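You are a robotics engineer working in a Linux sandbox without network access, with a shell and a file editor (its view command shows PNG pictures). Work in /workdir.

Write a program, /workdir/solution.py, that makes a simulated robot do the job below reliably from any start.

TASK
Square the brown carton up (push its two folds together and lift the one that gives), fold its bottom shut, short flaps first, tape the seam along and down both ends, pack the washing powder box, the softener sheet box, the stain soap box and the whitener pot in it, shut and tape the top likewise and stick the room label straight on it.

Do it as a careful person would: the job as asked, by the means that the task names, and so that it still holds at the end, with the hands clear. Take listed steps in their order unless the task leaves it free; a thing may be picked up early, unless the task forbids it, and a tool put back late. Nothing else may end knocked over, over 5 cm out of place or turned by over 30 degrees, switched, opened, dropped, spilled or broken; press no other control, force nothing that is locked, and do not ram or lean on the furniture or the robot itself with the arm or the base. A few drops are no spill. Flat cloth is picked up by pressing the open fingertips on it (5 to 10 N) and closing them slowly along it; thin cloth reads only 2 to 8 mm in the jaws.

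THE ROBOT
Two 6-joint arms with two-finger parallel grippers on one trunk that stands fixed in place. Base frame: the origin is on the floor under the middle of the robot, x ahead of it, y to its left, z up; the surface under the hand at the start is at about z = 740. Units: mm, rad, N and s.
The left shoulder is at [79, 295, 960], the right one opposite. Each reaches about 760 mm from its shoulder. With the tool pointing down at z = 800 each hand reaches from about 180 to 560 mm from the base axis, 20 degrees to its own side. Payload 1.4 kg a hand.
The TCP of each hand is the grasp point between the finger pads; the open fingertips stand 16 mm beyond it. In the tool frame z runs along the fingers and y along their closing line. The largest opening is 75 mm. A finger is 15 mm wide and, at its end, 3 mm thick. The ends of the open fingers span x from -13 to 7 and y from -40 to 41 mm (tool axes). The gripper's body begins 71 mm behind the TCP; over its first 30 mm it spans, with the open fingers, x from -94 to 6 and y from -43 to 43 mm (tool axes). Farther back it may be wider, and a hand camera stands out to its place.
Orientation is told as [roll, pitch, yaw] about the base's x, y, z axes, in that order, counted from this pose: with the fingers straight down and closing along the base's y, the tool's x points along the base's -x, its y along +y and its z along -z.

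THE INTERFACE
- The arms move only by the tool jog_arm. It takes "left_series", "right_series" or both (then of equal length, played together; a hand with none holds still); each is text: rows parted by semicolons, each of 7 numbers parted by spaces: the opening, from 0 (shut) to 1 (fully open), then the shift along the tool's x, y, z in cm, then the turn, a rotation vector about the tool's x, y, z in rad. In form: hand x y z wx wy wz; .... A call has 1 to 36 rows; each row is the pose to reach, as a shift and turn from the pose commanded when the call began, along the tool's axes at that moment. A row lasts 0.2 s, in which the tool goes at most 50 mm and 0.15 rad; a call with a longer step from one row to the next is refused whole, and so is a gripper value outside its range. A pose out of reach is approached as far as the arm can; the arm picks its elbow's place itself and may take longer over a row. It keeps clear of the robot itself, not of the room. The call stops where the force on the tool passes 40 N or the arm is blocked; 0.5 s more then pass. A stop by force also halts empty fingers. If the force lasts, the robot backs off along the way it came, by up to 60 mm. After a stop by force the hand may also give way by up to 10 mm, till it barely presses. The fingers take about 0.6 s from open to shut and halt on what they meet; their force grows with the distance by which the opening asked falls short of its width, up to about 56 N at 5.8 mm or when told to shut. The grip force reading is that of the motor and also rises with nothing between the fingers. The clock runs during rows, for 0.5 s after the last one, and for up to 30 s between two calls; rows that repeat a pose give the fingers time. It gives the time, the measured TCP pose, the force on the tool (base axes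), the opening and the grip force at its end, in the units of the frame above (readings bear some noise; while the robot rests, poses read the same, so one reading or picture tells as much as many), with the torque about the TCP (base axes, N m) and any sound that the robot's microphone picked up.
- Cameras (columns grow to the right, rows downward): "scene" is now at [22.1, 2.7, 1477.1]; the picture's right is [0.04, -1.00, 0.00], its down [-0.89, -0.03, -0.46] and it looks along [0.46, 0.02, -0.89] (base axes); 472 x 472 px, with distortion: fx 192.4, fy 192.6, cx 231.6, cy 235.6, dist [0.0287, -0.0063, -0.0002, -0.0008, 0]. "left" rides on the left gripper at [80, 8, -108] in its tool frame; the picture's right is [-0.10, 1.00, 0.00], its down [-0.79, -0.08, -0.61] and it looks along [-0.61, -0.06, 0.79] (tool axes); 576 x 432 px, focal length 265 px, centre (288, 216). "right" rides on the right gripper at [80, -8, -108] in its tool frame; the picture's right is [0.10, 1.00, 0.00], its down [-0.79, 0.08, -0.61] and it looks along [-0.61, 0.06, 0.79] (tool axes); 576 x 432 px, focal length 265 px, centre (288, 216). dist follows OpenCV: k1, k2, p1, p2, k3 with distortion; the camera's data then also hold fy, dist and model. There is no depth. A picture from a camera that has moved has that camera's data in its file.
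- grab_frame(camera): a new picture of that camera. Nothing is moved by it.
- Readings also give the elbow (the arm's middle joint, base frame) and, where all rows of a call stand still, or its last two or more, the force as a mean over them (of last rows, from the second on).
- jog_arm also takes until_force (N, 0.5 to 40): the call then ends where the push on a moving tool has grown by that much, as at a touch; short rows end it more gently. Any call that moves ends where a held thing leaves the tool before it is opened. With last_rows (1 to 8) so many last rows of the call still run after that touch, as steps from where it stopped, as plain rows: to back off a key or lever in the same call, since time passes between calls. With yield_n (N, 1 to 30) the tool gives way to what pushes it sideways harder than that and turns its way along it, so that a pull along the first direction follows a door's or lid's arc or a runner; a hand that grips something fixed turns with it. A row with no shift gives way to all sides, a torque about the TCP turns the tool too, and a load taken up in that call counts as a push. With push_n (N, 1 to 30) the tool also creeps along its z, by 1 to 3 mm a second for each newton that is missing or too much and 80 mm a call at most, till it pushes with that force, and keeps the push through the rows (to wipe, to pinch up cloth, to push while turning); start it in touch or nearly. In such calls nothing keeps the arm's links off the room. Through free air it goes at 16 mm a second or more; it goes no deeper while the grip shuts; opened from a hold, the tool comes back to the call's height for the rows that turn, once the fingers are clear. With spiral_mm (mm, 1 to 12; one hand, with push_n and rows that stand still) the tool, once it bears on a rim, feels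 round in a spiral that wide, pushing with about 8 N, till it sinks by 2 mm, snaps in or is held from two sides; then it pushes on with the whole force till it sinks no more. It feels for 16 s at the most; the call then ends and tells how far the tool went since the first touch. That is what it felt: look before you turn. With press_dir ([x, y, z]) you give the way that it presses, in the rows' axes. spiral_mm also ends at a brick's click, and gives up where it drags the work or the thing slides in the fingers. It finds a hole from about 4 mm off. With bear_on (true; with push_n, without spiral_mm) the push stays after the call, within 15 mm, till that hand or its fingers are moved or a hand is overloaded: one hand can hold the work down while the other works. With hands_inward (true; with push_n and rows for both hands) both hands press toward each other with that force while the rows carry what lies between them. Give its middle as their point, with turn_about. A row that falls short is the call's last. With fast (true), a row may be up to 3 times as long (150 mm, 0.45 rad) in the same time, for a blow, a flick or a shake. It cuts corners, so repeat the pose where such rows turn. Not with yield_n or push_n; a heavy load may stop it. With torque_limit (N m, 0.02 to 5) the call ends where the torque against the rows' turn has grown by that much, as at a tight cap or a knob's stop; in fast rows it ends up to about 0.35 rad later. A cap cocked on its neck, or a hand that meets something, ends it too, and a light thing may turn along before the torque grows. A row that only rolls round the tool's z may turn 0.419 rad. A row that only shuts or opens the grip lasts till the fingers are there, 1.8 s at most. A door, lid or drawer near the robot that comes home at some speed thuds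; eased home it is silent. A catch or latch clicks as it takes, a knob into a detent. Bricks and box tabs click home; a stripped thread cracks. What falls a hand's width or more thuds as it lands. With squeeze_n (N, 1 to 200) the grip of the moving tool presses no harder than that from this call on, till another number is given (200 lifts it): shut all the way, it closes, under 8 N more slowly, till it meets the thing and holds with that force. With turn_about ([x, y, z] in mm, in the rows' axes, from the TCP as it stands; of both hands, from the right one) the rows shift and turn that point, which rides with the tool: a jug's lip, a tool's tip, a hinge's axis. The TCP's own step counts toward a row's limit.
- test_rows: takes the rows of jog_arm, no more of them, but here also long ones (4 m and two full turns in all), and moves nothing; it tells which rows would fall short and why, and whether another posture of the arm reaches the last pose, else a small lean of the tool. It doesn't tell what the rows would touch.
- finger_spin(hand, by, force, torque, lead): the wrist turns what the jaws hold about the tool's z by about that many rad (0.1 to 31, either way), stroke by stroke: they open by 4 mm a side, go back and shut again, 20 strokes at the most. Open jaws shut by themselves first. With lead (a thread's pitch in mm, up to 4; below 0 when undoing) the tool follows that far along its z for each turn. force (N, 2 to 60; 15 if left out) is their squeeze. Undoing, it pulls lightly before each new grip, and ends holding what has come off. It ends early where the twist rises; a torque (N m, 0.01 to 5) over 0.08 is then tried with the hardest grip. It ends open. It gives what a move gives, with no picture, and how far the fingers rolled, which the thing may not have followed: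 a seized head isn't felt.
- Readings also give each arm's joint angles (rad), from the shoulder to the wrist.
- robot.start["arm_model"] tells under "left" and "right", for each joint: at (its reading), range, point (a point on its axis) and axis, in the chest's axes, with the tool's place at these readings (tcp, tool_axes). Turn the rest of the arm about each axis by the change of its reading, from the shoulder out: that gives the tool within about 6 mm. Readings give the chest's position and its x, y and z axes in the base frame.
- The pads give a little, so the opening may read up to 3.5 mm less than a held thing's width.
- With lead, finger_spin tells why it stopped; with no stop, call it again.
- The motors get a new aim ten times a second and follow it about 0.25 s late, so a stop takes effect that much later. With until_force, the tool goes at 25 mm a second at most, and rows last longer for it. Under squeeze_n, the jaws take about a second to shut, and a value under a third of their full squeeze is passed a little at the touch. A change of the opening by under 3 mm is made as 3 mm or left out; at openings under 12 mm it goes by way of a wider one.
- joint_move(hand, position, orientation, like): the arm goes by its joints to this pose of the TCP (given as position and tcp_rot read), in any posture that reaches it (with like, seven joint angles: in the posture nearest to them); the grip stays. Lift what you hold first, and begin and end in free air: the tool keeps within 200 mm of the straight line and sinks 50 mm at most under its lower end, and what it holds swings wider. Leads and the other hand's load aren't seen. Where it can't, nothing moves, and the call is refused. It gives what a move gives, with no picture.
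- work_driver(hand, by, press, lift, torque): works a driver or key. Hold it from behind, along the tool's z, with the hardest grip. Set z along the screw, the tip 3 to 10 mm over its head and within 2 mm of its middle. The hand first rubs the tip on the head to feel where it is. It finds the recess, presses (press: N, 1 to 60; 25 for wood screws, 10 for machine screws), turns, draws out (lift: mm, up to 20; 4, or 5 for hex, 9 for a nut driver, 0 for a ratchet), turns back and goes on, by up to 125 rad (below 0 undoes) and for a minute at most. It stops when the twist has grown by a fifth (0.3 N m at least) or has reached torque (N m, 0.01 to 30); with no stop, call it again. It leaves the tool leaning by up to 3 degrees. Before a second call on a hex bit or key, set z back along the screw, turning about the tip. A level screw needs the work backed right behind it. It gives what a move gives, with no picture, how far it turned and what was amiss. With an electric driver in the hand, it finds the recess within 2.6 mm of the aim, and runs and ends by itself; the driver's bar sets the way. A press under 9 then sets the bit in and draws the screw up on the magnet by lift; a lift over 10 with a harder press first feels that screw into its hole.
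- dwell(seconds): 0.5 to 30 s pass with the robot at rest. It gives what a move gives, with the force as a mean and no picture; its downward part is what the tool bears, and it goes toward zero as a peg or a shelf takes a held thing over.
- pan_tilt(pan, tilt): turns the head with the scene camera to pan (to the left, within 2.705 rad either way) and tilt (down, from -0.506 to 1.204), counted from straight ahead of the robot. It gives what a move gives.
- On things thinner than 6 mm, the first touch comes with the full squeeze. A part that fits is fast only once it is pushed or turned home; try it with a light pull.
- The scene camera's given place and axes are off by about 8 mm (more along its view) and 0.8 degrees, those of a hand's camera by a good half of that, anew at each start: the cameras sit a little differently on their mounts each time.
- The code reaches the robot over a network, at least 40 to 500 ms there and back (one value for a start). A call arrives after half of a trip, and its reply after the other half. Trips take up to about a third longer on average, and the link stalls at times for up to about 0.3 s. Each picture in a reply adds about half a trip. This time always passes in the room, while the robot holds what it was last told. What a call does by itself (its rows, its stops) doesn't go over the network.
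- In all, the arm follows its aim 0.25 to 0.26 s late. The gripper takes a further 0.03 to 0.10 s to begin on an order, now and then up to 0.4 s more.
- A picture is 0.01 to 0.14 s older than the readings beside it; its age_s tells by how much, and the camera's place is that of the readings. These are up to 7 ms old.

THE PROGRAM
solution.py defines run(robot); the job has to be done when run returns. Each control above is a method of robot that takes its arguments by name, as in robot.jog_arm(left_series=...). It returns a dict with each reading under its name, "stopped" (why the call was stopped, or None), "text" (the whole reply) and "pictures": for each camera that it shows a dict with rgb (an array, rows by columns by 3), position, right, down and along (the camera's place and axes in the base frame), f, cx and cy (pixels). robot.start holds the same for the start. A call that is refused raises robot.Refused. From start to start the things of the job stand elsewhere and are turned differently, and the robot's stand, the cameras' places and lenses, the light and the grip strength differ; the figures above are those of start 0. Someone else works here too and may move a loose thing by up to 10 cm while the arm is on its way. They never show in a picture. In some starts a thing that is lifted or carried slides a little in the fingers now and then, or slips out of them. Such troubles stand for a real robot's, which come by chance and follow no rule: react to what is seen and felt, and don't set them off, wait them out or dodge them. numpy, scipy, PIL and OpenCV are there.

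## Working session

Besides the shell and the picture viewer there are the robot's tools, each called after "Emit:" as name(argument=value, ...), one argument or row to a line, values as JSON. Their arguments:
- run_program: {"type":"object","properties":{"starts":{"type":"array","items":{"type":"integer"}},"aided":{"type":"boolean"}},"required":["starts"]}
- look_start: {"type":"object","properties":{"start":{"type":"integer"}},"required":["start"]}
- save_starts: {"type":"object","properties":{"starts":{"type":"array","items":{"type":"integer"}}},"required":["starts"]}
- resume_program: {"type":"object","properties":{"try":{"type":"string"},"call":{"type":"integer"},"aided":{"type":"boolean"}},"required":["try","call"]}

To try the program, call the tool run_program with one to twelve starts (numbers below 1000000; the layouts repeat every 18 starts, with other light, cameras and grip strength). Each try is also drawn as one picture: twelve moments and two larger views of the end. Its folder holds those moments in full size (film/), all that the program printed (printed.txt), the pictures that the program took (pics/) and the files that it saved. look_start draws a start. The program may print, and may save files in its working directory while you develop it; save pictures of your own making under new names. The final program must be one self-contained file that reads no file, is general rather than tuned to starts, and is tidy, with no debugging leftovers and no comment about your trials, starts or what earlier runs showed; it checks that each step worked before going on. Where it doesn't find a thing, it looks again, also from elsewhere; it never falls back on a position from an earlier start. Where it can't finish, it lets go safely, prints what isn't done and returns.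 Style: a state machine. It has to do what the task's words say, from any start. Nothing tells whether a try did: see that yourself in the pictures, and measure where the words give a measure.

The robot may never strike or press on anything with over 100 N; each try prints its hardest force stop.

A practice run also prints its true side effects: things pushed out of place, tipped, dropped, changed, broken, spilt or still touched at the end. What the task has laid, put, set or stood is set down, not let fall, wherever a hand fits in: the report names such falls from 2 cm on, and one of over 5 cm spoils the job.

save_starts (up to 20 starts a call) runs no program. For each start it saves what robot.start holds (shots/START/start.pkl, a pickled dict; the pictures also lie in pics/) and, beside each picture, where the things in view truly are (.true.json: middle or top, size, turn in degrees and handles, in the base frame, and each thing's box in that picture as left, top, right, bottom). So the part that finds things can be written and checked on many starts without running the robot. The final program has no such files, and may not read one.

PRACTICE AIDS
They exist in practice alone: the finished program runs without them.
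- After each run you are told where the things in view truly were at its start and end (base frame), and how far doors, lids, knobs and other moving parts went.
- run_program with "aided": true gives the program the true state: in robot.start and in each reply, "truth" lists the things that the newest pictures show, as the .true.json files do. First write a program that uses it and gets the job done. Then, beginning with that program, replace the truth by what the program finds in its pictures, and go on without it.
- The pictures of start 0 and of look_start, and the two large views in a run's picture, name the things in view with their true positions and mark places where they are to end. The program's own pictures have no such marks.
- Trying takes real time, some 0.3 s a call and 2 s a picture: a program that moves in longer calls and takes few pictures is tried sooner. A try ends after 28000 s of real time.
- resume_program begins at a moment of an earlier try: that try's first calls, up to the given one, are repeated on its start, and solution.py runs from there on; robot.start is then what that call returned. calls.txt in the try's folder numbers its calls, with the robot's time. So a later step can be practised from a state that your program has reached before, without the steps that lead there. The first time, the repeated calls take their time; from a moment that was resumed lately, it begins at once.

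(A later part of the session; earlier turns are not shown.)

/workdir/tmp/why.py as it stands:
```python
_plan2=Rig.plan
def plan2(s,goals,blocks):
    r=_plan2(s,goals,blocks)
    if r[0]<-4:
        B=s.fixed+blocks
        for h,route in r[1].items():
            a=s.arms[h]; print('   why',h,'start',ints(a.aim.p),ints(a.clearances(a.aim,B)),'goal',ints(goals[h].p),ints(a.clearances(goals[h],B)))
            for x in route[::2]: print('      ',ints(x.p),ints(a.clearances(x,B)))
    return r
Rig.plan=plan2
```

View /workdir/tmp/o.png

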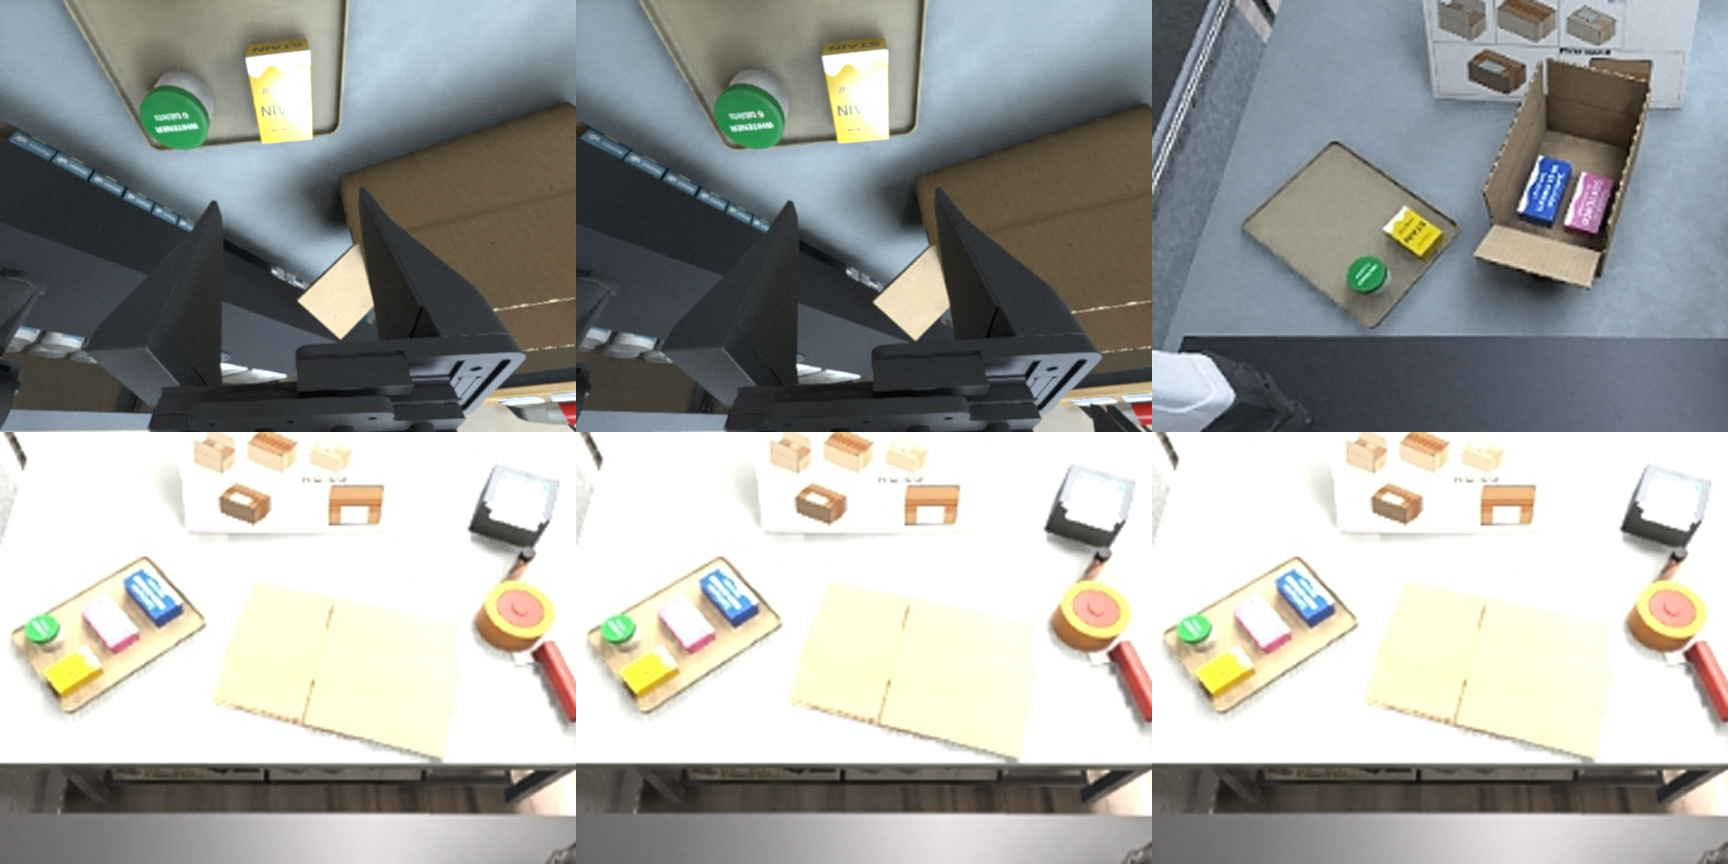

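```bash
cd /workdir && sed -n 120,260p dev/harness.py; cat dev/dry2.py
```

```text
    if r[0] < 0: (print if DRY else log)('    plan', caller(), list(goals), 'spare %.0f' % r[0])
    return r
Rig.plan = plan
_fit = fit_outlines
def fit_outlines(scene, guess, *a, **k):
    if DRY: return Fit(np.array(guess, float), 100, 100)
    f = _fit(scene, guess, *a, **k); Dev.pics += 1; ims = []
    for view, faces, _ in scene(f.x)[:3]:
        im = cv2.resize(view.rgb[..., ::-1].astype(np.uint8), None, fx=2, fy=2, interpolation=cv2.INTER_CUBIC); P = view.project(np.vstack(faces)) * 2 + .5
        for q in faces: cv2.polylines(im, [np.int32((view.project(q) * 2 + .5) * 8)], True, (0, 255, 0), 1, cv2.LINE_AA, 3)
        c = np.clip((P.min(0) + P.max(0)) / 2, 0, im.shape[1::-1]); r = int(np.clip(np.ptp(P, axis=0).max() / 2 + 40, 110, 500))
        ims.append(cv2.resize(cv2.getRectSubPix(im, (2 * r, 2 * r), tuple(map(float, c))), (400, 400), interpolation=cv2.INTER_AREA))
    cv2.imwrite('fit_%03d_%02d_%s.jpg' % (Dev.n, Dev.pics, caller().split(':')[0]), np.hstack(ims))
    log('   fit', caller(), f.x[:33], f.matched, '/', f.expected, carton_text()); return f
_see = Job.see_carton
def see_carton(self, *a, **k):
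    c, f = _see(self, *a, **k)
    if not DRY: log('   seen', c.centre, 'yaw %.1f corner %.1f' % (heading(c.R[:, 1]) - 90, c.corner), ints(c.upper), goods_text() if self.packed else '')
    return c, f
Job.see_carton = see_carton
def goods_text(): return ' '.join('%s%s%s' % (t['name'][:4], ints(vec(*t['centre'])), 'y%dt%d' % (t['yaw'], t.get('tilt', 0))) for t in Dev.truth if t['name'] in [g.name for g in GOODS])
_sg = Job.see_good
def see_good(self, view, good):
    x = _sg(self, view, good); t = T(good.name); log('   good', good.name[:4], x, t and (t['centre'], t['yaw'])); return x
Job.see_good = see_good
def signature(r): return np.r_[r['clock'], r['left_joint angles'], r['right_joint angles']]
def run(robot):
    global LOG
    LOG = open('log.txt', 'w'); job = Dev.job = Job(robot); name = 'get_ready'; Dev.truth = robot.start.get('truth', [])
    if robot.start.get('clock', 0) > 1:
        sig = signature(robot.start); found = []
        for f in glob.glob('/workdir/runs/*/ck_*.sig'):
            s = np.loadtxt(f); found.append((abs(s - sig)[1:].max() + abs(s - sig)[0] / 100, -os.path.getmtime(f), f))
        d, _, f = min(found); print('resume', f[14:], round(d, 3))
        name, Dev.n, state, rig = pickle.load(open(f[:-4] + '.pkl', 'rb')); rig['robot'] = robot
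        job.rig.__dict__.update(rig); state = {k: v for k, v in state.items() if k in vars(job)}; job.__dict__.update(state); [(a.read(robot.start), a.__dict__.setdefault('extra', np.zeros(3)), a.__dict__.setdefault('taken_at', a.aim if len(a.carried) else None), setattr(a, 'work_point', TIP if a.__dict__.get('work_point') is None else a.work_point)) for a in job.rig.arms.values()]; job.left, job.right = job.rig.left, job.rig.right
        if isinstance(job.rig.heard, list): job.rig.heard = Counter(); name = {'tape_seam': 'tape_far_end'}.get(name, name)
    if isinstance(job.resume, str): job.resume = getattr(job, job.resume)
    step = getattr(job, {'shut_top': 'hold_far_flap', 'fold_long_top_flaps': 'fold_right_top_flap'}.get(name, name)); t0 = time.time(); marks = []
    while step and step.__name__ != STOP_AT:
        Dev.plays = 0; Dev.step = step.__name__; Dev.loud |= step.__name__ == os.environ.get('FROM')
        log('==', Dev.n, step.__name__, 'clock %.0f' % Dev.clock); marks.append('%s@%d' % (step.__name__, Dev.n))
        try: step = job.advance(step) if hasattr(job, 'advance') else step()
        except Trouble as t: print('TROUBLE', Dev.n, step.__name__, t, carton_text()); log('TROUBLE', t); break
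        if step and Dev.reply and not DRY:
            f = 'ck_%03d_%s' % (Dev.n, step.__name__); np.savetxt(f + '.sig', signature(Dev.reply))
            pickle.dump((step.__name__, Dev.n, {k: v for k, v in vars(job).items() if k not in ('rig', 'left', 'right', 'brace', 'sightings', 'resume')} | {'resume': job.resume and job.resume.__name__} | {'sightings': job.sightings if len(job.sightings) < 2 else [0, 0]}, {k: v for k, v in vars(job.rig).items() if k != 'robot'}), open(f + '.pkl', 'wb'))
    if not DRY: pickle.dump(Dev.data, open('data.pkl', 'wb'))
    open('marks.txt', 'w').write(' '.join(marks)); print(' '.join(marks if DRY else marks[-2:]), 'end@%d' % Dev.n, 'clock %.0f real %.0f' % (Dev.clock, time.time() - t0), carton_text(), 'TODO %d' % len(job.to_do))
"""dry2.py start [first step]: geometric dry run; the arms do as told and things are where they are expected"""
import os,sys,pickle,json,glob; os.environ['DRY']='1'; sys.dont_write_bytecode=True; sys.path.insert(0,'/workdir/dev')
import prog; from prog import *
n=sys.argv[1] if len(sys.argv)>1 else '0'
class Fake:
    class Refused(Exception): pass
    def __init__(s): s.start=pickle.load(open(f'/workdir/shots/{n}/start.pkl','rb')); s.t=0
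    def __getattr__(s,c):
        def f(**k):
            s.t+=k.get('seconds',.65)+.2*max(k.get(h+'_series','').count(';')+1 for h in ('left','right')); Dev.clock=s.t
            return dict(text='clock',stopped=None,pictures=s.start['pictures'])
        return f
_p=Rig.play
def play(s,steps):
    _p(s,steps)
    for a in s.arms.values(): a.q=joints_for(a.side,a.aim.p,a.aim.R)[0]-a.offset+PLAY*a.way; a.width=a.aim.gap or 2.6
Rig.play=play
rb=Fake(); TR={t['name']:t for f in glob.glob(f'/workdir/shots/{n}/pics/*true.json') for t in json.load(open(f))['things']}
def see_flat(s,v):
    if Dev.step=='place_flat' or getattr(Dev,'placed',0): Dev.placed=1; return vec(400,-60,0)
    c=TR.get('brown carton',dict(centre=[470,-60,0],yaw=-90)); a=c['yaw']+90; return np.r_[(vec(*c['centre'])-75*rz(a)[:,1])[:2],a]
Job.see_flat=see_flat; Job.map_table=lambda s,v:setattr(s.rig,'fixed',[PLATFORM,MAST,Block(vec(550,-60,740)+ry(40)@vec(40,0,160),ry(40),vec(40,270,170))])
prog.fingertips=lambda v:np.zeros((2,2)); prog.best_overlap=lambda s,c:min(c,key=norm)
if os.path.exists('/workdir/dev/stubs.py'): exec(open('/workdir/dev/stubs.py').read())
if os.environ.get('CK'):
    f=glob.glob('/workdir/runs/'+os.environ['CK']+'*.pkl')[0]; _i=Job.__init__
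    def init(s,robot):
        _i(s,robot); name,_,state,rg=pickle.load(open(f,'rb')); rg['robot']=robot; s.rig.__dict__.update(rg); s.__dict__.update(state); s.left,s.right=s.rig.left,s.rig.right
        s.get_ready=getattr(s,name)
    Job.__init__=init
if os.environ.get("WHY"): exec(open("/workdir/tmp/why.py").read())
os.chdir("/tmp"); run(rb)
```

Emit:
save_starts(
  starts=[1000,1001,1002,1003,1004,1005,1006,1007,1008,1009,1010,1011,1012,1013,1014,1015,1016,1017,1018,1019],
)

```text
shots/1000: start.pkl, pics/000_scene.true.json, pics/000_right.true.json, pics/000_left.true.json
shots/1001: start.pkl, pics/000_scene.true.json, pics/000_right.true.json, pics/000_left.true.json
shots/1002: start.pkl, pics/000_scene.true.json, pics/000_right.true.json, pics/000_left.true.json
shots/1003: start.pkl, pics/000_scene.true.json, pics/000_right.true.json, pics/000_left.true.json
shots/1004: start.pkl, pics/000_scene.true.json, pics/000_right.true.json, pics/000_left.true.json
shots/1005: start.pkl, pics/000_scene.true.json, pics/000_right.true.json, pics/000_left.true.json
shots/1006: start.pkl, pics/000_scene.true.json, pics/000_right.true.json, pics/000_left.true.json
shots/1007: start.pkl, pics/000_scene.true.json, pics/000_right.true.json, pics/000_left.true.json
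shots/1008: start.pkl, pics/000_scene.true.json, pics/000_right.true.json, pics/000_left.true.json
shots/1009: start.pkl, pics/000_scene.true.json, pics/000_right.true.json, pics/000_left.true.json
shots/1010: start.pkl, pics/000_scene.true.json, pics/000_right.true.json, pics/000_left.true.json
shots/1011: start.pkl, pics/000_scene.true.json, pics/000_right.true.json, pics/000_left.true.json
shots/1012: start.pkl, pics/000_scene.true.json, pics/000_right.true.json, pics/000_left.true.json
shots/1013: start.pkl, pics/000_scene.true.json, pics/000_right.true.json, pics/000_left.true.json
shots/1014: start.pkl, pics/000_scene.true.json, pics/000_right.true.json, pics/000_left.true.json
shots/1015: start.pkl, pics/000_scene.true.json, pics/000_right.true.json, pics/000_left.true.json
shots/1016: start.pkl, pics/000_scene.true.json, pics/000_right.true.json, pics/000_left.true.json
shots/1017: start.pkl, pics/000_scene.true.json, pics/000_right.true.json, pics/000_left.true.json
shots/1018: start.pkl, pics/000_scene.true.json, pics/000_right.true.json, pics/000_left.true.json
shots/1019: start.pkl, pics/000_scene.true.json, pics/000_right.true.json, pics/000_left.true.json
```

```bash
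cd /workdir && ls shots; sed -n 330,606p src/d_job.py
```

```text
0
1
10
1000
1001
1002
1003
1004
1005
1006
1007
1008
1009
1010
1011
1012
1013
1014
1015
1016
1017
1018
1019
11
12
13
14
15
16
17
2
3
4
5
6
7
8
9
                     right=pusher(right_out - slack, 0, 7 * side - 2.5 * UP))
        left_out, right_out = outs()
        if left_out + right_out < -30:
            raise Trouble('a finger slipped over its fold')
        for push, height in ((10, 14), (14, 26), (21, 30)):
            squeeze(push, height)
        while push < 30 and max(norm(arm.force) for arm in rig.arms.values()) < (27 if tilt > 5 else 33):
            push, height = push + 3, height + 1.5
            squeeze(push, height)
        squeeze(push - 4, 48)
        squeeze(16, 62)
        middle = middle + side * (left_out - right_out) / 2
        for corner, push in ((20, 12), (25, 8), (35, 6), (45, 4)):
            rig.move(rows=3, **raised(corner, push))
        if not 320 < norm(np.subtract(*tips())) < 359 + left_out + right_out:
            for height in (110, 70, 30, 6):
                rig.move(rows=3, left=lifter(height ** 2 / 1100, height, -4 * side))
            raise Trouble('the fold did not give')
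        rig.move(rows=3, **raised(56, 3))
        rig.move(rows=3, **raised(64, 1))
        rig.move(rows=3, **raised(66, 1, -5, 26, 12))
        if tips()[1][2] < TABLE + floor + 13:
            rig.move(rows=2, **raised(66, 0, -5, 38, 12))
        shift = self.spot[1] + 135 - middle[1]
        for station in ((72, 1, shift / 2, 26, 25), (80, 1, shift, 26, 35), (89, 1, shift, 24, 45),
                        (97, 1, shift, 22, 50)):
            rig.move(rows=3, pace=20, hold=0, **raised(*station))

        top = at(-FOLD + SHORT + shift + LONG * cos(97) - 50, 3 + LONG * sin(97), 0)
        rig.move(rows=4, left=put(top, Y @ ry(-25) @ tool(-20), 66, -7 * UP, finger(66, -1)))
        rig.move(rows=3, right=[self.right.aim.shifted(-40 * side + 15 * UP).slack(),
                                self.right.aim.shifted(-100 * side + 130 * UP).slack()])
        self.carton = Carton(at(-FOLD + SHORT / 2 + shift + LONG / 2 * cos(99), 2 + LONG / 2 * sin(99), 0),
                             Y @ ry(-90), 99)
        return self.take_tube

    def see_carton(self, views, prior, spread=(25, 25, 10, 0.01), around=((0, 0, 0, 0),), flaps=()):
        """The carton that fits the pictures best.

        It may differ from the prior in x, y, yaw and corner, and in the angles of the upper flaps that are named.
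        """
        def shape(x):
            upper = vec(*prior.upper)
            upper[list(flaps)] += x[4:]
            return replace(prior, centre=prior.centre + vec(x[0], x[1], 0), R=rz(x[2]) @ prior.R,
                           corner=prior.corner + x[3], upper=tuple(upper))

        def scene(x):
            faces, roof = shape(x).faces(), shape(x).roof()
            return [(view, faces, BROWN) for view in views] + [(view, roof, CARD_FACE) for view in views if roof]

        start = best_overlap(lambda x: scene(x)[:len(views)], np.pad(around, ((0, 0), (0, len(flaps)))))
        fit = fit_outlines(scene, start, (*spread, *[15] * len(flaps)), (16, 10, 7, 5, 3, 3)[2 - len(views):])
        return shape(fit.x), fit

    def flap_pinch(self, carton, gap, back=0.0, tilt=0.0):
        """The right hand's slanting hold on the upper far flap."""
        up = vec(sin(tilt), 0, cos(tilt))
        R = carton.R @ frame(EY * sin(55) - up * cos(55), -EY * cos(55) - up * sin(55))
        place = carton.flap_point(FAR, -47 * sin(0.7 * tilt), 47 * cos(0.7 * tilt), self.pinched_at)
        return put(place + carton.R @ up * back, R, gap, point=vec(0, 0, 10))

    def take_upper_flap(self, tube):
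        """Pinch the flap that points at the robot from the top of the carton, which stands on an end."""
        rig, self.pinched_at = self.rig, 20
        rig.travel([LOW_THINGS] + tube.panels(), right=self.flap_pinch(tube, 60, 75, 22))
        rig.move(pace=15, right=self.flap_pinch(tube, 60, 0, 22))
        self.pinch_flap(self.right)

    def pinch_far_flap(self):
        """Pinch the upper far flap of the standing carton."""
        rig, carton = self.rig, self.carton
        rig.travel([LOW_THINGS] + carton.panels(), right=self.flap_pinch(carton, 60, 85, 8))
        rig.move(pace=20, hold=0, right=self.flap_pinch(carton, 60, 30, 8))
        rig.follow(1, right=[self.flap_pinch(carton, 60, 0, 8)])
        self.pinch_flap(self.right)

    def pinch_flap(self, arm):
        self.rig.move(rows=5, **{arm.name: replace(arm.aim, gap=PINCH)})
        self.check_pinch(arm)

    @staticmethod
    def check_pinch(arm):
        if arm.width < 1.6:
            raise Trouble(f'the flap is not in the {arm.name} hand')

    def swing_up(self, tube, hanging):
        """Turn the carton by a quarter turn, so that the flap in the right hand points up."""
        way = []
        for t in np.linspace(0, 1, 13)[1:]:
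            centre = tube.centre + (hanging.centre - tube.centre) * t + UP * 40 * sin(180 * t) ** 0.6
            R = rz(tube.yaw * (1 - t) + hanging.yaw * t) @ ry(90 * t - 90)
            way.append(self.flap_pinch(Carton(centre, R, tube.corner + (hanging.corner - tube.corner) * t), PINCH, 0,
                                       22 - 14 * ramp(t, 0, 0.35)))
        self.rig.move(right=way)
        self.carton = hanging

    def let_go_of_flap(self):
        hold = replace(self.right.now(), gap=30)
        self.rig.move(rows=3, right=hold)
        self.rig.move(hold=0, right=hold.shifted(-75 * hold.R[:, 2]))

    def take_tube(self):
        """Take the tube by a short bottom flap, while the left hand keeps it open."""
        self.carton, _ = self.see_carton([self.rig.snap('scene')], self.carton, (8, 12, 4, 5),
                                         grid([0], range(-40, 41, 10), [0], range(-10, 16, 5)))
        self.take_upper_flap(self.carton)
        return self.stand_up

    def hanging_tube(self):
        return Carton(vec(self.spot[0] - 20, self.spot[1], STANDING + 35), LEVEL, 60)

    def stand_up(self):
        """Turn the tube so that its bottom is up."""
        top = self.left.aim.slack()
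        self.rig.move(rows=3, hold=0, left=[top.shifted(by) for by in (8 * UP, vec(0, 25, 40), vec(0, 200, 40))])
        self.swing_up(self.carton, self.hanging_tube())
        return self.square_up

    def hang_tube(self):
        """Bring the tube back to where it is bent. If it has slipped from the right hand, it is taken again."""
        if self.right.aim.gap != PINCH or self.right.width < 1.6:
            self.draw_back(self.right)
            self.park('right')
            self.carton, self.pinched_at = Carton(self.spot + UP * (STANDING - TABLE), LEVEL, self.carton.corner), 20
            self.look_at_carton(20)
            self.pinch_far_flap()
        self.carton = self.hanging_tube()
        self.rig.move(pace=20, right=self.flap_pinch(self.carton, PINCH, 0, 8))
        return self.square_up

    def square_up(self):
        """Bend the hanging tube far past square with a finger inside, so that it springs back to square."""
        rig, tube = self.rig, self.carton
        self.check_pinch(self.right)
        seen, _ = self.see_carton([rig.snap('scene')], tube, (10, 20, 4, 15),
                                  grid([0], range(-60, 61, 15), [0], (-12, 0, 12, 24)))
        self.pinched_at += (tube.flap_point(FAR, 0, 0) - seen.flap_point(FAR, 0, 0))[1]

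        def bent(corner):
            return replace(tube, corner=corner)

        def inside(corner, inward, up=22):
            return put(bent(corner).flap_point(LEFT, inward, up, -60), pointing(-70, 52, 60), CLOSED)

        rig.move(pace=20, right=self.flap_pinch(tube, PINCH, 0, 8))
        rig.travel(self.blocks(), left=inside(60, 55, 115))
        rig.move(rows=3, hold=0, left=inside(60, 55))
        corners = (60, 75, 90, 105, 120, 135, 145, 153)
        rig.move(pace=20, left=[inside(c, 9) for c in corners],
                 right=[self.flap_pinch(bent(c), PINCH, 0, 8) for c in corners])
        rig.wait(3)
        corners = (140, 120, 100, 88)
        rig.move(pace=25, left=[inside(c, 9 + 40 * ramp(c, 120, 88)) for c in corners],
                 right=[self.flap_pinch(bent(c), PINCH, 0, 8) for c in corners])
        rig.move(left=[inside(88, 49, 115), inside(88, -130, 115)], hold=0)
        self.carton = Carton(self.spot + UP * (STANDING - TABLE), LEVEL)
        rig.move(pace=20, right=[self.flap_pinch(self.carton, PINCH, 0, 8).shifted(vec(-6, 0, 14)),
                                 self.flap_pinch(self.carton, PINCH, 0, 0)])
        self.carton, _ = self.see_carton([rig.snap('scene')], self.carton, (15, 25, 5, 15),
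                                         grid([0], (-15, 0, 15), [0], (-15, 0, 15)))
        if abs(self.carton.corner - 90) > 12:
            raise Trouble('the carton is not square')
        self.finish('squaring the carton up')
        return self.fold_short_flaps

    # ------------------------------------------------------------ folding flaps

    def over_flap(self, index, inward, up, gap, lean, tilt=6, force=0):
        """One finger at a point over a short flap, the other one towards the outside of the wall."""
        carton, side = self.carton, 1 if index == NEAR else -1
        R = carton.R @ ry(-lean) @ rx(-side * tilt) @ tool(0, 0, -90 * side)
        return put(carton.flap_point(index, inward, up, (42 - 0.7 * max(0, tilt - 6)) * side), R, gap,
                   force * carton.flap_push(index, inward, up), finger(gap))

    def crease(self, index):
        """The end of the fold of a short flap: the jaws squeeze it towards its wall, so that it stays level."""
        return [self.over_flap(index, inward, up, gap, CREASE_LEAN[index], 6, force) for inward, up, gap, force in
                ((50, -3, OPEN, 4), (48, -18, OPEN, 5), (43, -33, OPEN, 5), (35, -36, 55, 3), (27, -36, 40, 1),
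                 (18, -36, 25, 0))]

    def work_against(self, holder, way, **manner):
        """Lead one hand along a way on the carton while the other one holds it."""
        name = 'left' if holder is self.right else 'right'
        drift = self.rig.follow(holder=holder, **manner, **{name: way})
        self.carton = replace(self.carton, centre=self.carton.centre + drift)

    def fold_near_flap(self, stations):
        """Fold the near flap while the right hand holds the carton. Held level, it keeps the tube from shearing."""
        rig = self.rig
        way = [self.over_flap(NEAR, inward, up, gap, lean, 6, force) for inward, up, gap, lean, force in stations]
        rig.travel([LOW_THINGS] + self.carton.panels(), left=way.pop(0))
        self.work_against(self.right, way, repeats=1)
        rig.move(rows=5, left=self.left.staying(), right=self.right.staying())

    def fold_far_flap(self):
        """Fold and crease the far flap while the left hand holds the carton. It is only stiff the first time."""
        rig, carton, stiff = self.rig, self.carton, self.pinched_at is not None
        if stiff:
            ahead = carton.R[:, 0]
            drift = (self.right.now().at(10 * UP) - carton.flap_point(FAR, -2, 47)) @ ahead
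            self.carton = replace(carton, centre=carton.centre + ahead * drift)
        way = [self.over_flap(FAR, inward, up, gap, 15, tilt, force if stiff else force / 2)
               for inward, up, gap, tilt, force in FAR_FOLD]
        self.let_go_of_flap()
        rig.move(right=[self.right.aim.shifted(18 * UP)] + way[:2])
        self.work_against(self.left, way[2:], pressing=stiff, patience=int(not stiff))
        self.work_against(self.left, self.crease(FAR), patience=1, repeats=1)

    def leave_short_flaps(self, near_rest):
        ends, depth = dict(left=NEAR, right=FAR), dict(left=-33 if near_rest == 90 else -9, right=-33)
        self.rig.wait(3)
        self.rig.move(rows=4, **{name: self.over_flap(index, 43, depth[name], OPEN, CREASE_LEAN[index])
                                 for name, index in ends.items()})
        self.rig.move(pace=25, hold=0, **{
            name: [self.over_flap(index, inward, up, gap, CREASE_LEAN[index] + lean, tilt)
                   for inward, up, gap, lean, tilt in OFF_FLAP] for name, index in ends.items()})
        self.carton = replace(self.carton, upper=(near_rest, 90, 0, 0))
        self.stand_back()
        view = self.look_at_carton(8)
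        for index in ends.values():
            spots = [self.carton.flap_point(index, *spot) for spot in grid((20, 30, 40), [3], (-40, 0, 40))]
            if view.light(np.array(spots)) < 0.7:
                raise Trouble('a short flap is not down')

    def fold_short_flaps(self):
        self.fold_near_flap(FOLD_FROM_UPRIGHT)
        self.fold_far_flap()
        self.work_against(self.right, self.crease(NEAR)[1:], patience=1, repeats=1)
        self.leave_short_flaps(90)
        return self.fold_long_flaps

    def hold_long_flap(self):
        """Pinch the right long flap and slide the carton back to its place, to fold the short flaps anew."""
        rig, self.pinched_at = self.rig, None
        roll, pitch, along = (10, -15, 60) if self.packed else (4, -20, 78)

        def over(up, gap=OPEN):
            place = self.carton.flap_point(RIGHT, -up * sin(roll), up, along)
            return put(place, self.carton.R @ tool(roll, pitch), gap)

        self.carton = replace(self.carton, upper=(30, 30, 0, 0))
        self.look_at_carton(8)
        rig.travel([LOW_THINGS] + self.carton.panels(), right=over(105))
        rig.follow(1, right=[over(70), over(45)])
        self.pinch_flap(self.right)
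        x, y, yaw = (420, -20, -15) if self.packed else (390, self.spot[1], 0)
        self.carton = replace(self.carton, centre=vec(x, y, self.carton.centre[2]), R=rz(yaw))
        rig.move(pace=15, hold=0, right=over(47, PINCH))
        rig.follow(1, right=[over(45, PINCH)])
        self.carton, _ = self.see_carton([rig.snap('scene')], self.carton, (15, 8, 6, 0.01 if self.packed else 8),
                                         grid((-24, -12, 0, 12), [0], [0], [0]))
        return self.fold_short_top_flaps if self.packed else self.fold_short_flaps

    def on_long_flap(self, name, stations):
        """A fingertip at points over the long flap on that hand's side."""
        carton, index, along = self.carton, LEFT if name == 'left' else RIGHT, -35 if self.packed else 0
        return [put(carton.flap_point(index, inward, up, along),
                    pointing(carton.yaw / 2 - 75 * self.rig.arms[name].side, 18 + 12 * ramp(inward, 0, 50)), CLOSED,
                    force * carton.flap_push(index, inward, up)) for inward, up, force in stations]

    def fold_long_flaps(self):
        """Push both long flaps shut at once with a fingertip each, so that the light carton stays where it is."""
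        ways = {name: self.on_long_flap(name, LONG_FOLD) for name in self.rig.arms}
        self.rig.travel(self.blocks(), **{name: way.pop(0) for name, way in ways.items()})
        self.rig.follow(1, patience=1, **ways)
        return self.leave_long_flaps()

    def leave_long_flaps(self):
        rig = self.rig
        rig.wait(3)
        rig.move(hold=0, **{name: self.on_long_flap(name, ((40, 42, 0), (-20, 90, 0))) for name in rig.arms})
        self.carton = replace(self.carton, upper=(90, 90, 52, 52))
        self.stand_back()
        self.look_at_carton(4)
        self.finish('shutting its top' if self.packed else 'folding its bottom shut')
        return self.take_gun
```

Emit:
save_starts(
  starts=[1020,1021,1022,1023,1024,1025,1026,1027,1028,1029,1030,1031,1032,1033,1034,1035,1036,1037,1038,1039],
)

```text
shots/1020: start.pkl, pics/000_scene.true.json, pics/000_right.true.json, pics/000_left.true.json
shots/1021: start.pkl, pics/000_scene.true.json, pics/000_right.true.json, pics/000_left.true.json
shots/1022: start.pkl, pics/000_scene.true.json, pics/000_right.true.json, pics/000_left.true.json
shots/1023: start.pkl, pics/000_scene.true.json, pics/000_right.true.json, pics/000_left.true.json
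shots/1024: start.pkl, pics/000_scene.true.json, pics/000_right.true.json, pics/000_left.true.json
shots/1025: start.pkl, pics/000_scene.true.json, pics/000_right.true.json, pics/000_left.true.json
shots/1026: start.pkl, pics/000_scene.true.json, pics/000_right.true.json, pics/000_left.true.json
shots/1027: start.pkl, pics/000_scene.true.json, pics/000_right.true.json, pics/000_left.true.json
shots/1028: start.pkl, pics/000_scene.true.json, pics/000_right.true.json, pics/000_left.true.json
shots/1029: start.pkl, pics/000_scene.true.json, pics/000_right.true.json, pics/000_left.true.json
shots/1030: start.pkl, pics/000_scene.true.json, pics/000_right.true.json, pics/000_left.true.json
shots/1031: start.pkl, pics/000_scene.true.json, pics/000_right.true.json, pics/000_left.true.json
shots/1032: start.pkl, pics/000_scene.true.json, pics/000_right.true.json, pics/000_left.true.json
shots/1033: start.pkl, pics/000_scene.true.json, pics/000_right.true.json, pics/000_left.true.json
shots/1034: start.pkl, pics/000_scene.true.json, pics/000_right.true.json, pics/000_left.true.json
shots/1035: start.pkl, pics/000_scene.true.json, pics/000_right.true.json, pics/000_left.true.json
shots/1036: start.pkl, pics/000_scene.true.json, pics/000_right.true.json, pics/000_left.true.json
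shots/1037: start.pkl, pics/000_scene.true.json, pics/000_right.true.json, pics/000_left.true.json
shots/1038: start.pkl, pics/000_scene.true.json, pics/000_right.true.json, pics/000_left.true.json
shots/1039: start.pkl, pics/000_scene.true.json, pics/000_right.true.json, pics/000_left.true.json
```

Emit:
save_starts(
  starts=[1040,1041,1042,1043,1044,1045,1046,1047,1048,1049,1050,1051,1052,1053,1054,1055,1056,1057,1058,1059],
)

```text
shots/1040: start.pkl, pics/000_scene.true.json, pics/000_right.true.json, pics/000_left.true.json
shots/1041: start.pkl, pics/000_scene.true.json, pics/000_right.true.json, pics/000_left.true.json
shots/1042: start.pkl, pics/000_scene.true.json, pics/000_right.true.json, pics/000_left.true.json
shots/1043: start.pkl, pics/000_scene.true.json, pics/000_right.true.json, pics/000_left.true.json
shots/1044: start.pkl, pics/000_scene.true.json, pics/000_right.true.json, pics/000_left.true.json
shots/1045: start.pkl, pics/000_scene.true.json, pics/000_right.true.json, pics/000_left.true.json
shots/1046: start.pkl, pics/000_scene.true.json, pics/000_right.true.json, pics/000_left.true.json
shots/1047: start.pkl, pics/000_scene.true.json, pics/000_right.true.json, pics/000_left.true.json
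shots/1048: start.pkl, pics/000_scene.true.json, pics/000_right.true.json, pics/000_left.true.json
shots/1049: start.pkl, pics/000_scene.true.json, pics/000_right.true.json, pics/000_left.true.json
shots/1050: start.pkl, pics/000_scene.true.json, pics/000_right.true.json, pics/000_left.true.json
shots/1051: start.pkl, pics/000_scene.true.json, pics/000_right.true.json, pics/000_left.true.json
shots/1052: start.pkl, pics/000_scene.true.json, pics/000_right.true.json, pics/000_left.true.json
shots/1053: start.pkl, pics/000_scene.true.json, pics/000_right.true.json, pics/000_left.true.json
shots/1054: start.pkl, pics/000_scene.true.json, pics/000_right.true.json, pics/000_left.true.json
shots/1055: start.pkl, pics/000_scene.true.json, pics/000_right.true.json, pics/000_left.true.json
shots/1056: start.pkl, pics/000_scene.true.json, pics/000_right.true.json, pics/000_left.true.json
shots/1057: start.pkl, pics/000_scene.true.json, pics/000_right.true.json, pics/000_left.true.json
shots/1058: start.pkl, pics/000_scene.true.json, pics/000_right.true.json, pics/000_left.true.json
shots/1059: start.pkl, pics/000_scene.true.json, pics/000_right.true.json, pics/000_left.true.json
```

Emit:
save_starts(
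  starts=[1060,1061,1062,1063,1064,1065,1066,1067,1068,1069,1070,1071,1072,1073,1074,1075,1076,1077,1078,1079],
)

```text
shots/1060: start.pkl, pics/000_scene.true.json, pics/000_right.true.json, pics/000_left.true.json
shots/1061: start.pkl, pics/000_scene.true.json, pics/000_right.true.json, pics/000_left.true.json
shots/1062: start.pkl, pics/000_scene.true.json, pics/000_right.true.json, pics/000_left.true.json
shots/1063: start.pkl, pics/000_scene.true.json, pics/000_right.true.json, pics/000_left.true.json
shots/1064: start.pkl, pics/000_scene.true.json, pics/000_right.true.json, pics/000_left.true.json
shots/1065: start.pkl, pics/000_scene.true.json, pics/000_right.true.json, pics/000_left.true.json
shots/1066: start.pkl, pics/000_scene.true.json, pics/000_right.true.json, pics/000_left.true.json
shots/1067: start.pkl, pics/000_scene.true.json, pics/000_right.true.json, pics/000_left.true.json
shots/1068: start.pkl, pics/000_scene.true.json, pics/000_right.true.json, pics/000_left.true.json
shots/1069: start.pkl, pics/000_scene.true.json, pics/000_right.true.json, pics/000_left.true.json
shots/1070: start.pkl, pics/000_scene.true.json, pics/000_right.true.json, pics/000_left.true.json
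shots/1071: start.pkl, pics/000_scene.true.json, pics/000_right.true.json, pics/000_left.true.json
shots/1072: start.pkl, pics/000_scene.true.json, pics/000_right.true.json, pics/000_left.true.json
shots/1073: start.pkl, pics/000_scene.true.json, pics/000_right.true.json, pics/000_left.true.json
shots/1074: start.pkl, pics/000_scene.true.json, pics/000_right.true.json, pics/000_left.true.json
shots/1075: start.pkl, pics/000_scene.true.json, pics/000_right.true.json, pics/000_left.true.json
shots/1076: start.pkl, pics/000_scene.true.json, pics/000_right.true.json, pics/000_left.true.json
shots/1077: start.pkl, pics/000_scene.true.json, pics/000_right.true.json, pics/000_left.true.json
shots/1078: start.pkl, pics/000_scene.true.json, pics/000_right.true.json, pics/000_left.true.json
shots/1079: start.pkl, pics/000_scene.true.json, pics/000_right.true.json, pics/000_left.true.json
```

Emit:
save_starts(
  starts=[1080,1081,1082,1083,1084,1085,1086,1087,1088,1089,1090,1091,1092,1093,1094,1095,1096,1097,1098,70],
)

```text
shots/1080: start.pkl, pics/000_scene.true.json, pics/000_right.true.json, pics/000_left.true.json
shots/1081: start.pkl, pics/000_scene.true.json, pics/000_right.true.json, pics/000_left.true.json
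shots/1082: start.pkl, pics/000_scene.true.json, pics/000_right.true.json, pics/000_left.true.json
shots/1083: start.pkl, pics/000_scene.true.json, pics/000_right.true.json, pics/000_left.true.json
shots/1084: start.pkl, pics/000_scene.true.json, pics/000_right.true.json, pics/000_left.true.json
shots/1085: start.pkl, pics/000_scene.true.json, pics/000_right.true.json, pics/000_left.true.json
shots/1086: start.pkl, pics/000_scene.true.json, pics/000_right.true.json, pics/000_left.true.json
shots/1087: start.pkl, pics/000_scene.true.json, pics/000_right.true.json, pics/000_left.true.json
shots/1088: start.pkl, pics/000_scene.true.json, pics/000_right.true.json, pics/000_left.true.json
shots/1089: start.pkl, pics/000_scene.true.json, pics/000_right.true.json, pics/000_left.true.json
shots/1090: start.pkl, pics/000_scene.true.json, pics/000_right.true.json, pics/000_left.true.json
shots/1091: start.pkl, pics/000_scene.true.json, pics/000_right.true.json, pics/000_left.true.json
shots/1092: start.pkl, pics/000_scene.true.json, pics/000_right.true.json, pics/000_left.true.json
shots/1093: start.pkl, pics/000_scene.true.json, pics/000_right.true.json, pics/000_left.true.json
shots/1094: start.pkl, pics/000_scene.true.json, pics/000_right.true.json, pics/000_left.true.json
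shots/1095: start.pkl, pics/000_scene.true.json, pics/000_right.true.json, pics/000_left.true.json
shots/1096: start.pkl, pics/000_scene.true.json, pics/000_right.true.json, pics/000_left.true.json
shots/1097: start.pkl, pics/000_scene.true.json, pics/000_right.true.json, pics/000_left.true.json
shots/1098: start.pkl, pics/000_scene.true.json, pics/000_right.true.json, pics/000_left.true.json
shots/70: start.pkl, pics/000_scene.true.json, pics/000_right.true.json, pics/000_left.true.json
```

```bash
cd /workdir && python - <<'E'
import cv2,numpy as np,glob,os
ss=sorted(map(int,os.listdir('shots')))
rows=[]
for s in ss:
    im=cv2.imread(f'shots/{s}/pics/000_scene.png')
    c=im[130:300,110:360].reshape(-1,3).astype(float)
    rows.append((np.percentile(c.mean(1),70),s,im))
rows.sort(key=lambda r:r[0])
print([(int(v),s) for v,s,_ in rows])
ims=[]
for v,s,im in rows:
    c=cv2.resize(im[120:320,90:380],(160,110),interpolation=cv2.INTER_AREA); cv2.putText(c,str(s),(2,10),0,.35,(0,0,255),1); ims.append(c)
while len(ims)%11: ims.append(ims[0]*0)
cv2.imwrite('tmp/o.png',np.vstack([np.hstack(ims[i:i+11]) for i in range(0,len(ims),11)]))
E
```

```text
[(142, 1008), (143, 4), (145, 3), (148, 1041), (151, 1053), (151, 1069), (152, 1070), (154, 1017), (155, 1065), (155, 1025), (155, 14), (157, 1066), (157, 11), (157, 1072), (157, 1012), (159, 1010), (159, 1091), (160, 12), (160, 1071), (160, 1003), (160, 1057), (161, 1034), (161, 1052), (161, 1029), (161, 1095), (162, 1068), (162, 8), (162, 1016), (163, 1048), (164, 1083), (164, 1098), (164, 1031), (165, 1009), (165, 1035), (165, 1026), (165, 1032), (166, 1001), (166, 10), (166, 1085), (167, 1042), (167, 1097), (167, 1061), (167, 1046), (168, 1058), (168, 1049), (169, 1037), (169, 1060), (169, 1004), (170, 15), (170, 1038), (170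, 1019), (170, 1075), (170, 1093), (172, 1), (172, 1002), (172, 1086), (173, 9), (173, 1064), (174, 1089), (174, 1051), (175, 1028), (175, 1033), (175, 1084), (176, 1076), (176, 1080), (176, 1056), (177, 1082), (178, 1094), (179, 17), (179, 1023), (179, 1015), (179, 1021), (179, 13), (179, 1020), (180, 1043), (180, 6), (180, 1039), (181, 2), (181, 1092), (181, 16), (182, 1050), (183, 1079), (183, 1000), (183, 1044), (183, 1011), (184, 1067), (185, 1024), (185, 1030), (185, 0), (186, 1014), (186, 1087), (187, 1036), (187, 1059), (188, 1022), (188, 1088), (190, 1096), (191, 1078), (192, 5), (195, 1062), (196, 1005), (197, 1063), (197, 1081), (197, 1090), (198, 1006), (198, 1074), (198, 1055), (200, 1040), (202, 1054), (203, 1045), (203, 1077), (209, 1007), (211, 1027), (211, 1073), (211, 1018), (215, 1047), (217, 7), (217, 1013), (254, 70)]
```

View /workdir/tmp/o.png

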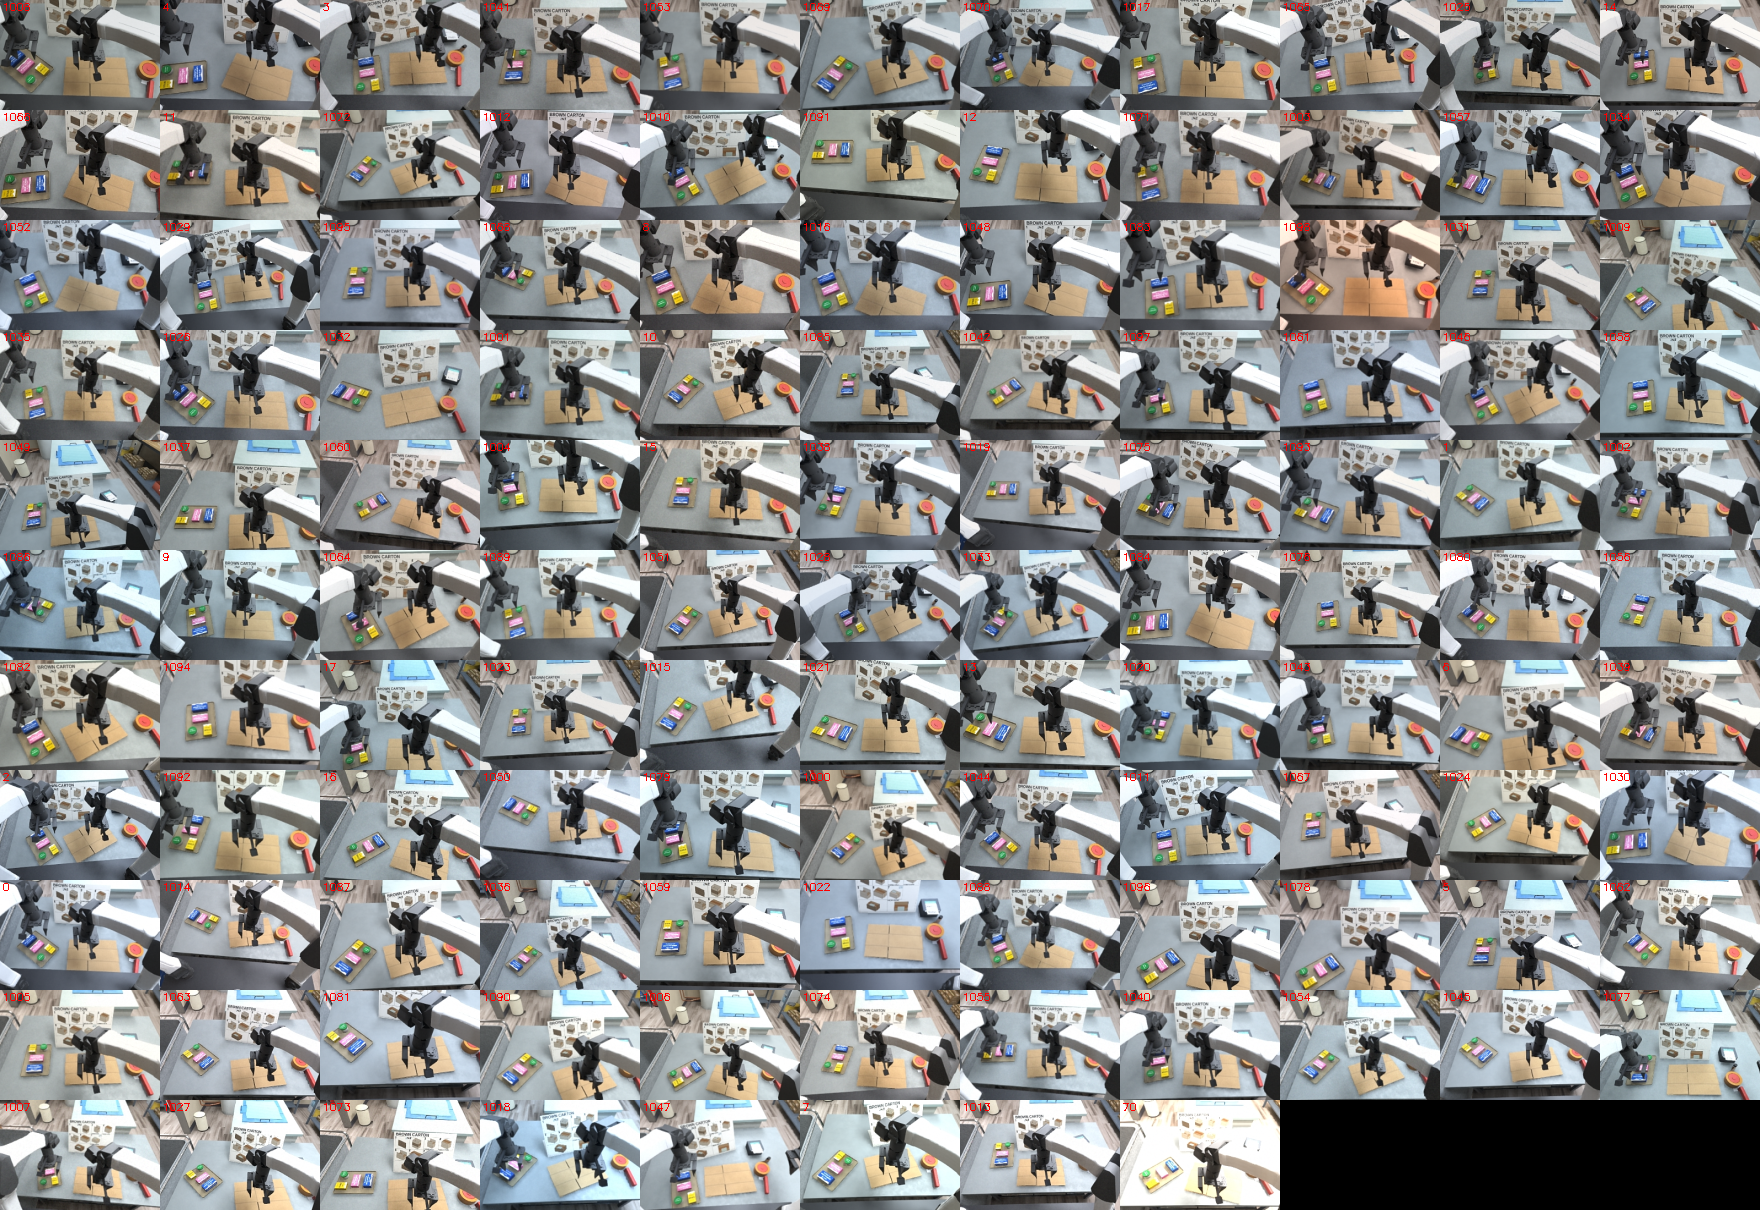

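```bash
cd /workdir && python - <<'E'
import cv2,numpy as np,glob,os
ss=sorted(map(int,os.listdir('shots')))
rows=[]
for s in ss:
  for h in ('left','right'):
    im=cv2.imread(f'shots/{s}/pics/000_{h}.png')
    c=im[:170].reshape(-1,3).astype(float)
    rows.append((np.percentile(c.mean(1),70),f'{s}{h[0]}',im))
rows.sort(key=lambda r:r[0])
print([(int(v),s) for v,s,_ in rows[:8]+rows[-14:]])
ims=[]
sel=rows[:8]+rows[-12:]+[r for r in rows if r[1] in('70l','70r','1009l','1009r')]
for v,s,im in sel:
    c=cv2.resize(im,(288,216),interpolation=cv2.INTER_AREA); cv2.putText(c,str(s),(2,14),0,.5,(0,0,255),1); ims.append(c)
while len(ims)%6: ims.append(ims[0]*0)
cv2.imwrite('tmp/o.png',np.vstack([np.hstack(ims[i:i+6]) for i in range(0,len(ims),6)]))
E
```

```text
[(101, '1021l'), (102, '1072l'), (109, '1085l'), (110, '1060l'), (111, '1009l'), (113, '1049l'), (113, '1090l'), (114, '1042l'), (188, '1053r'), (189, '1065r'), (189, '1054r'), (189, '1074l'), (193, '1091r'), (193, '1005r'), (195, '1098r'), (196, '1023r'), (198, '1040r'), (201, '1001l'), (203, '1032r'), (205, '1001r'), (206, '1077r'), (208, '7r')]
```

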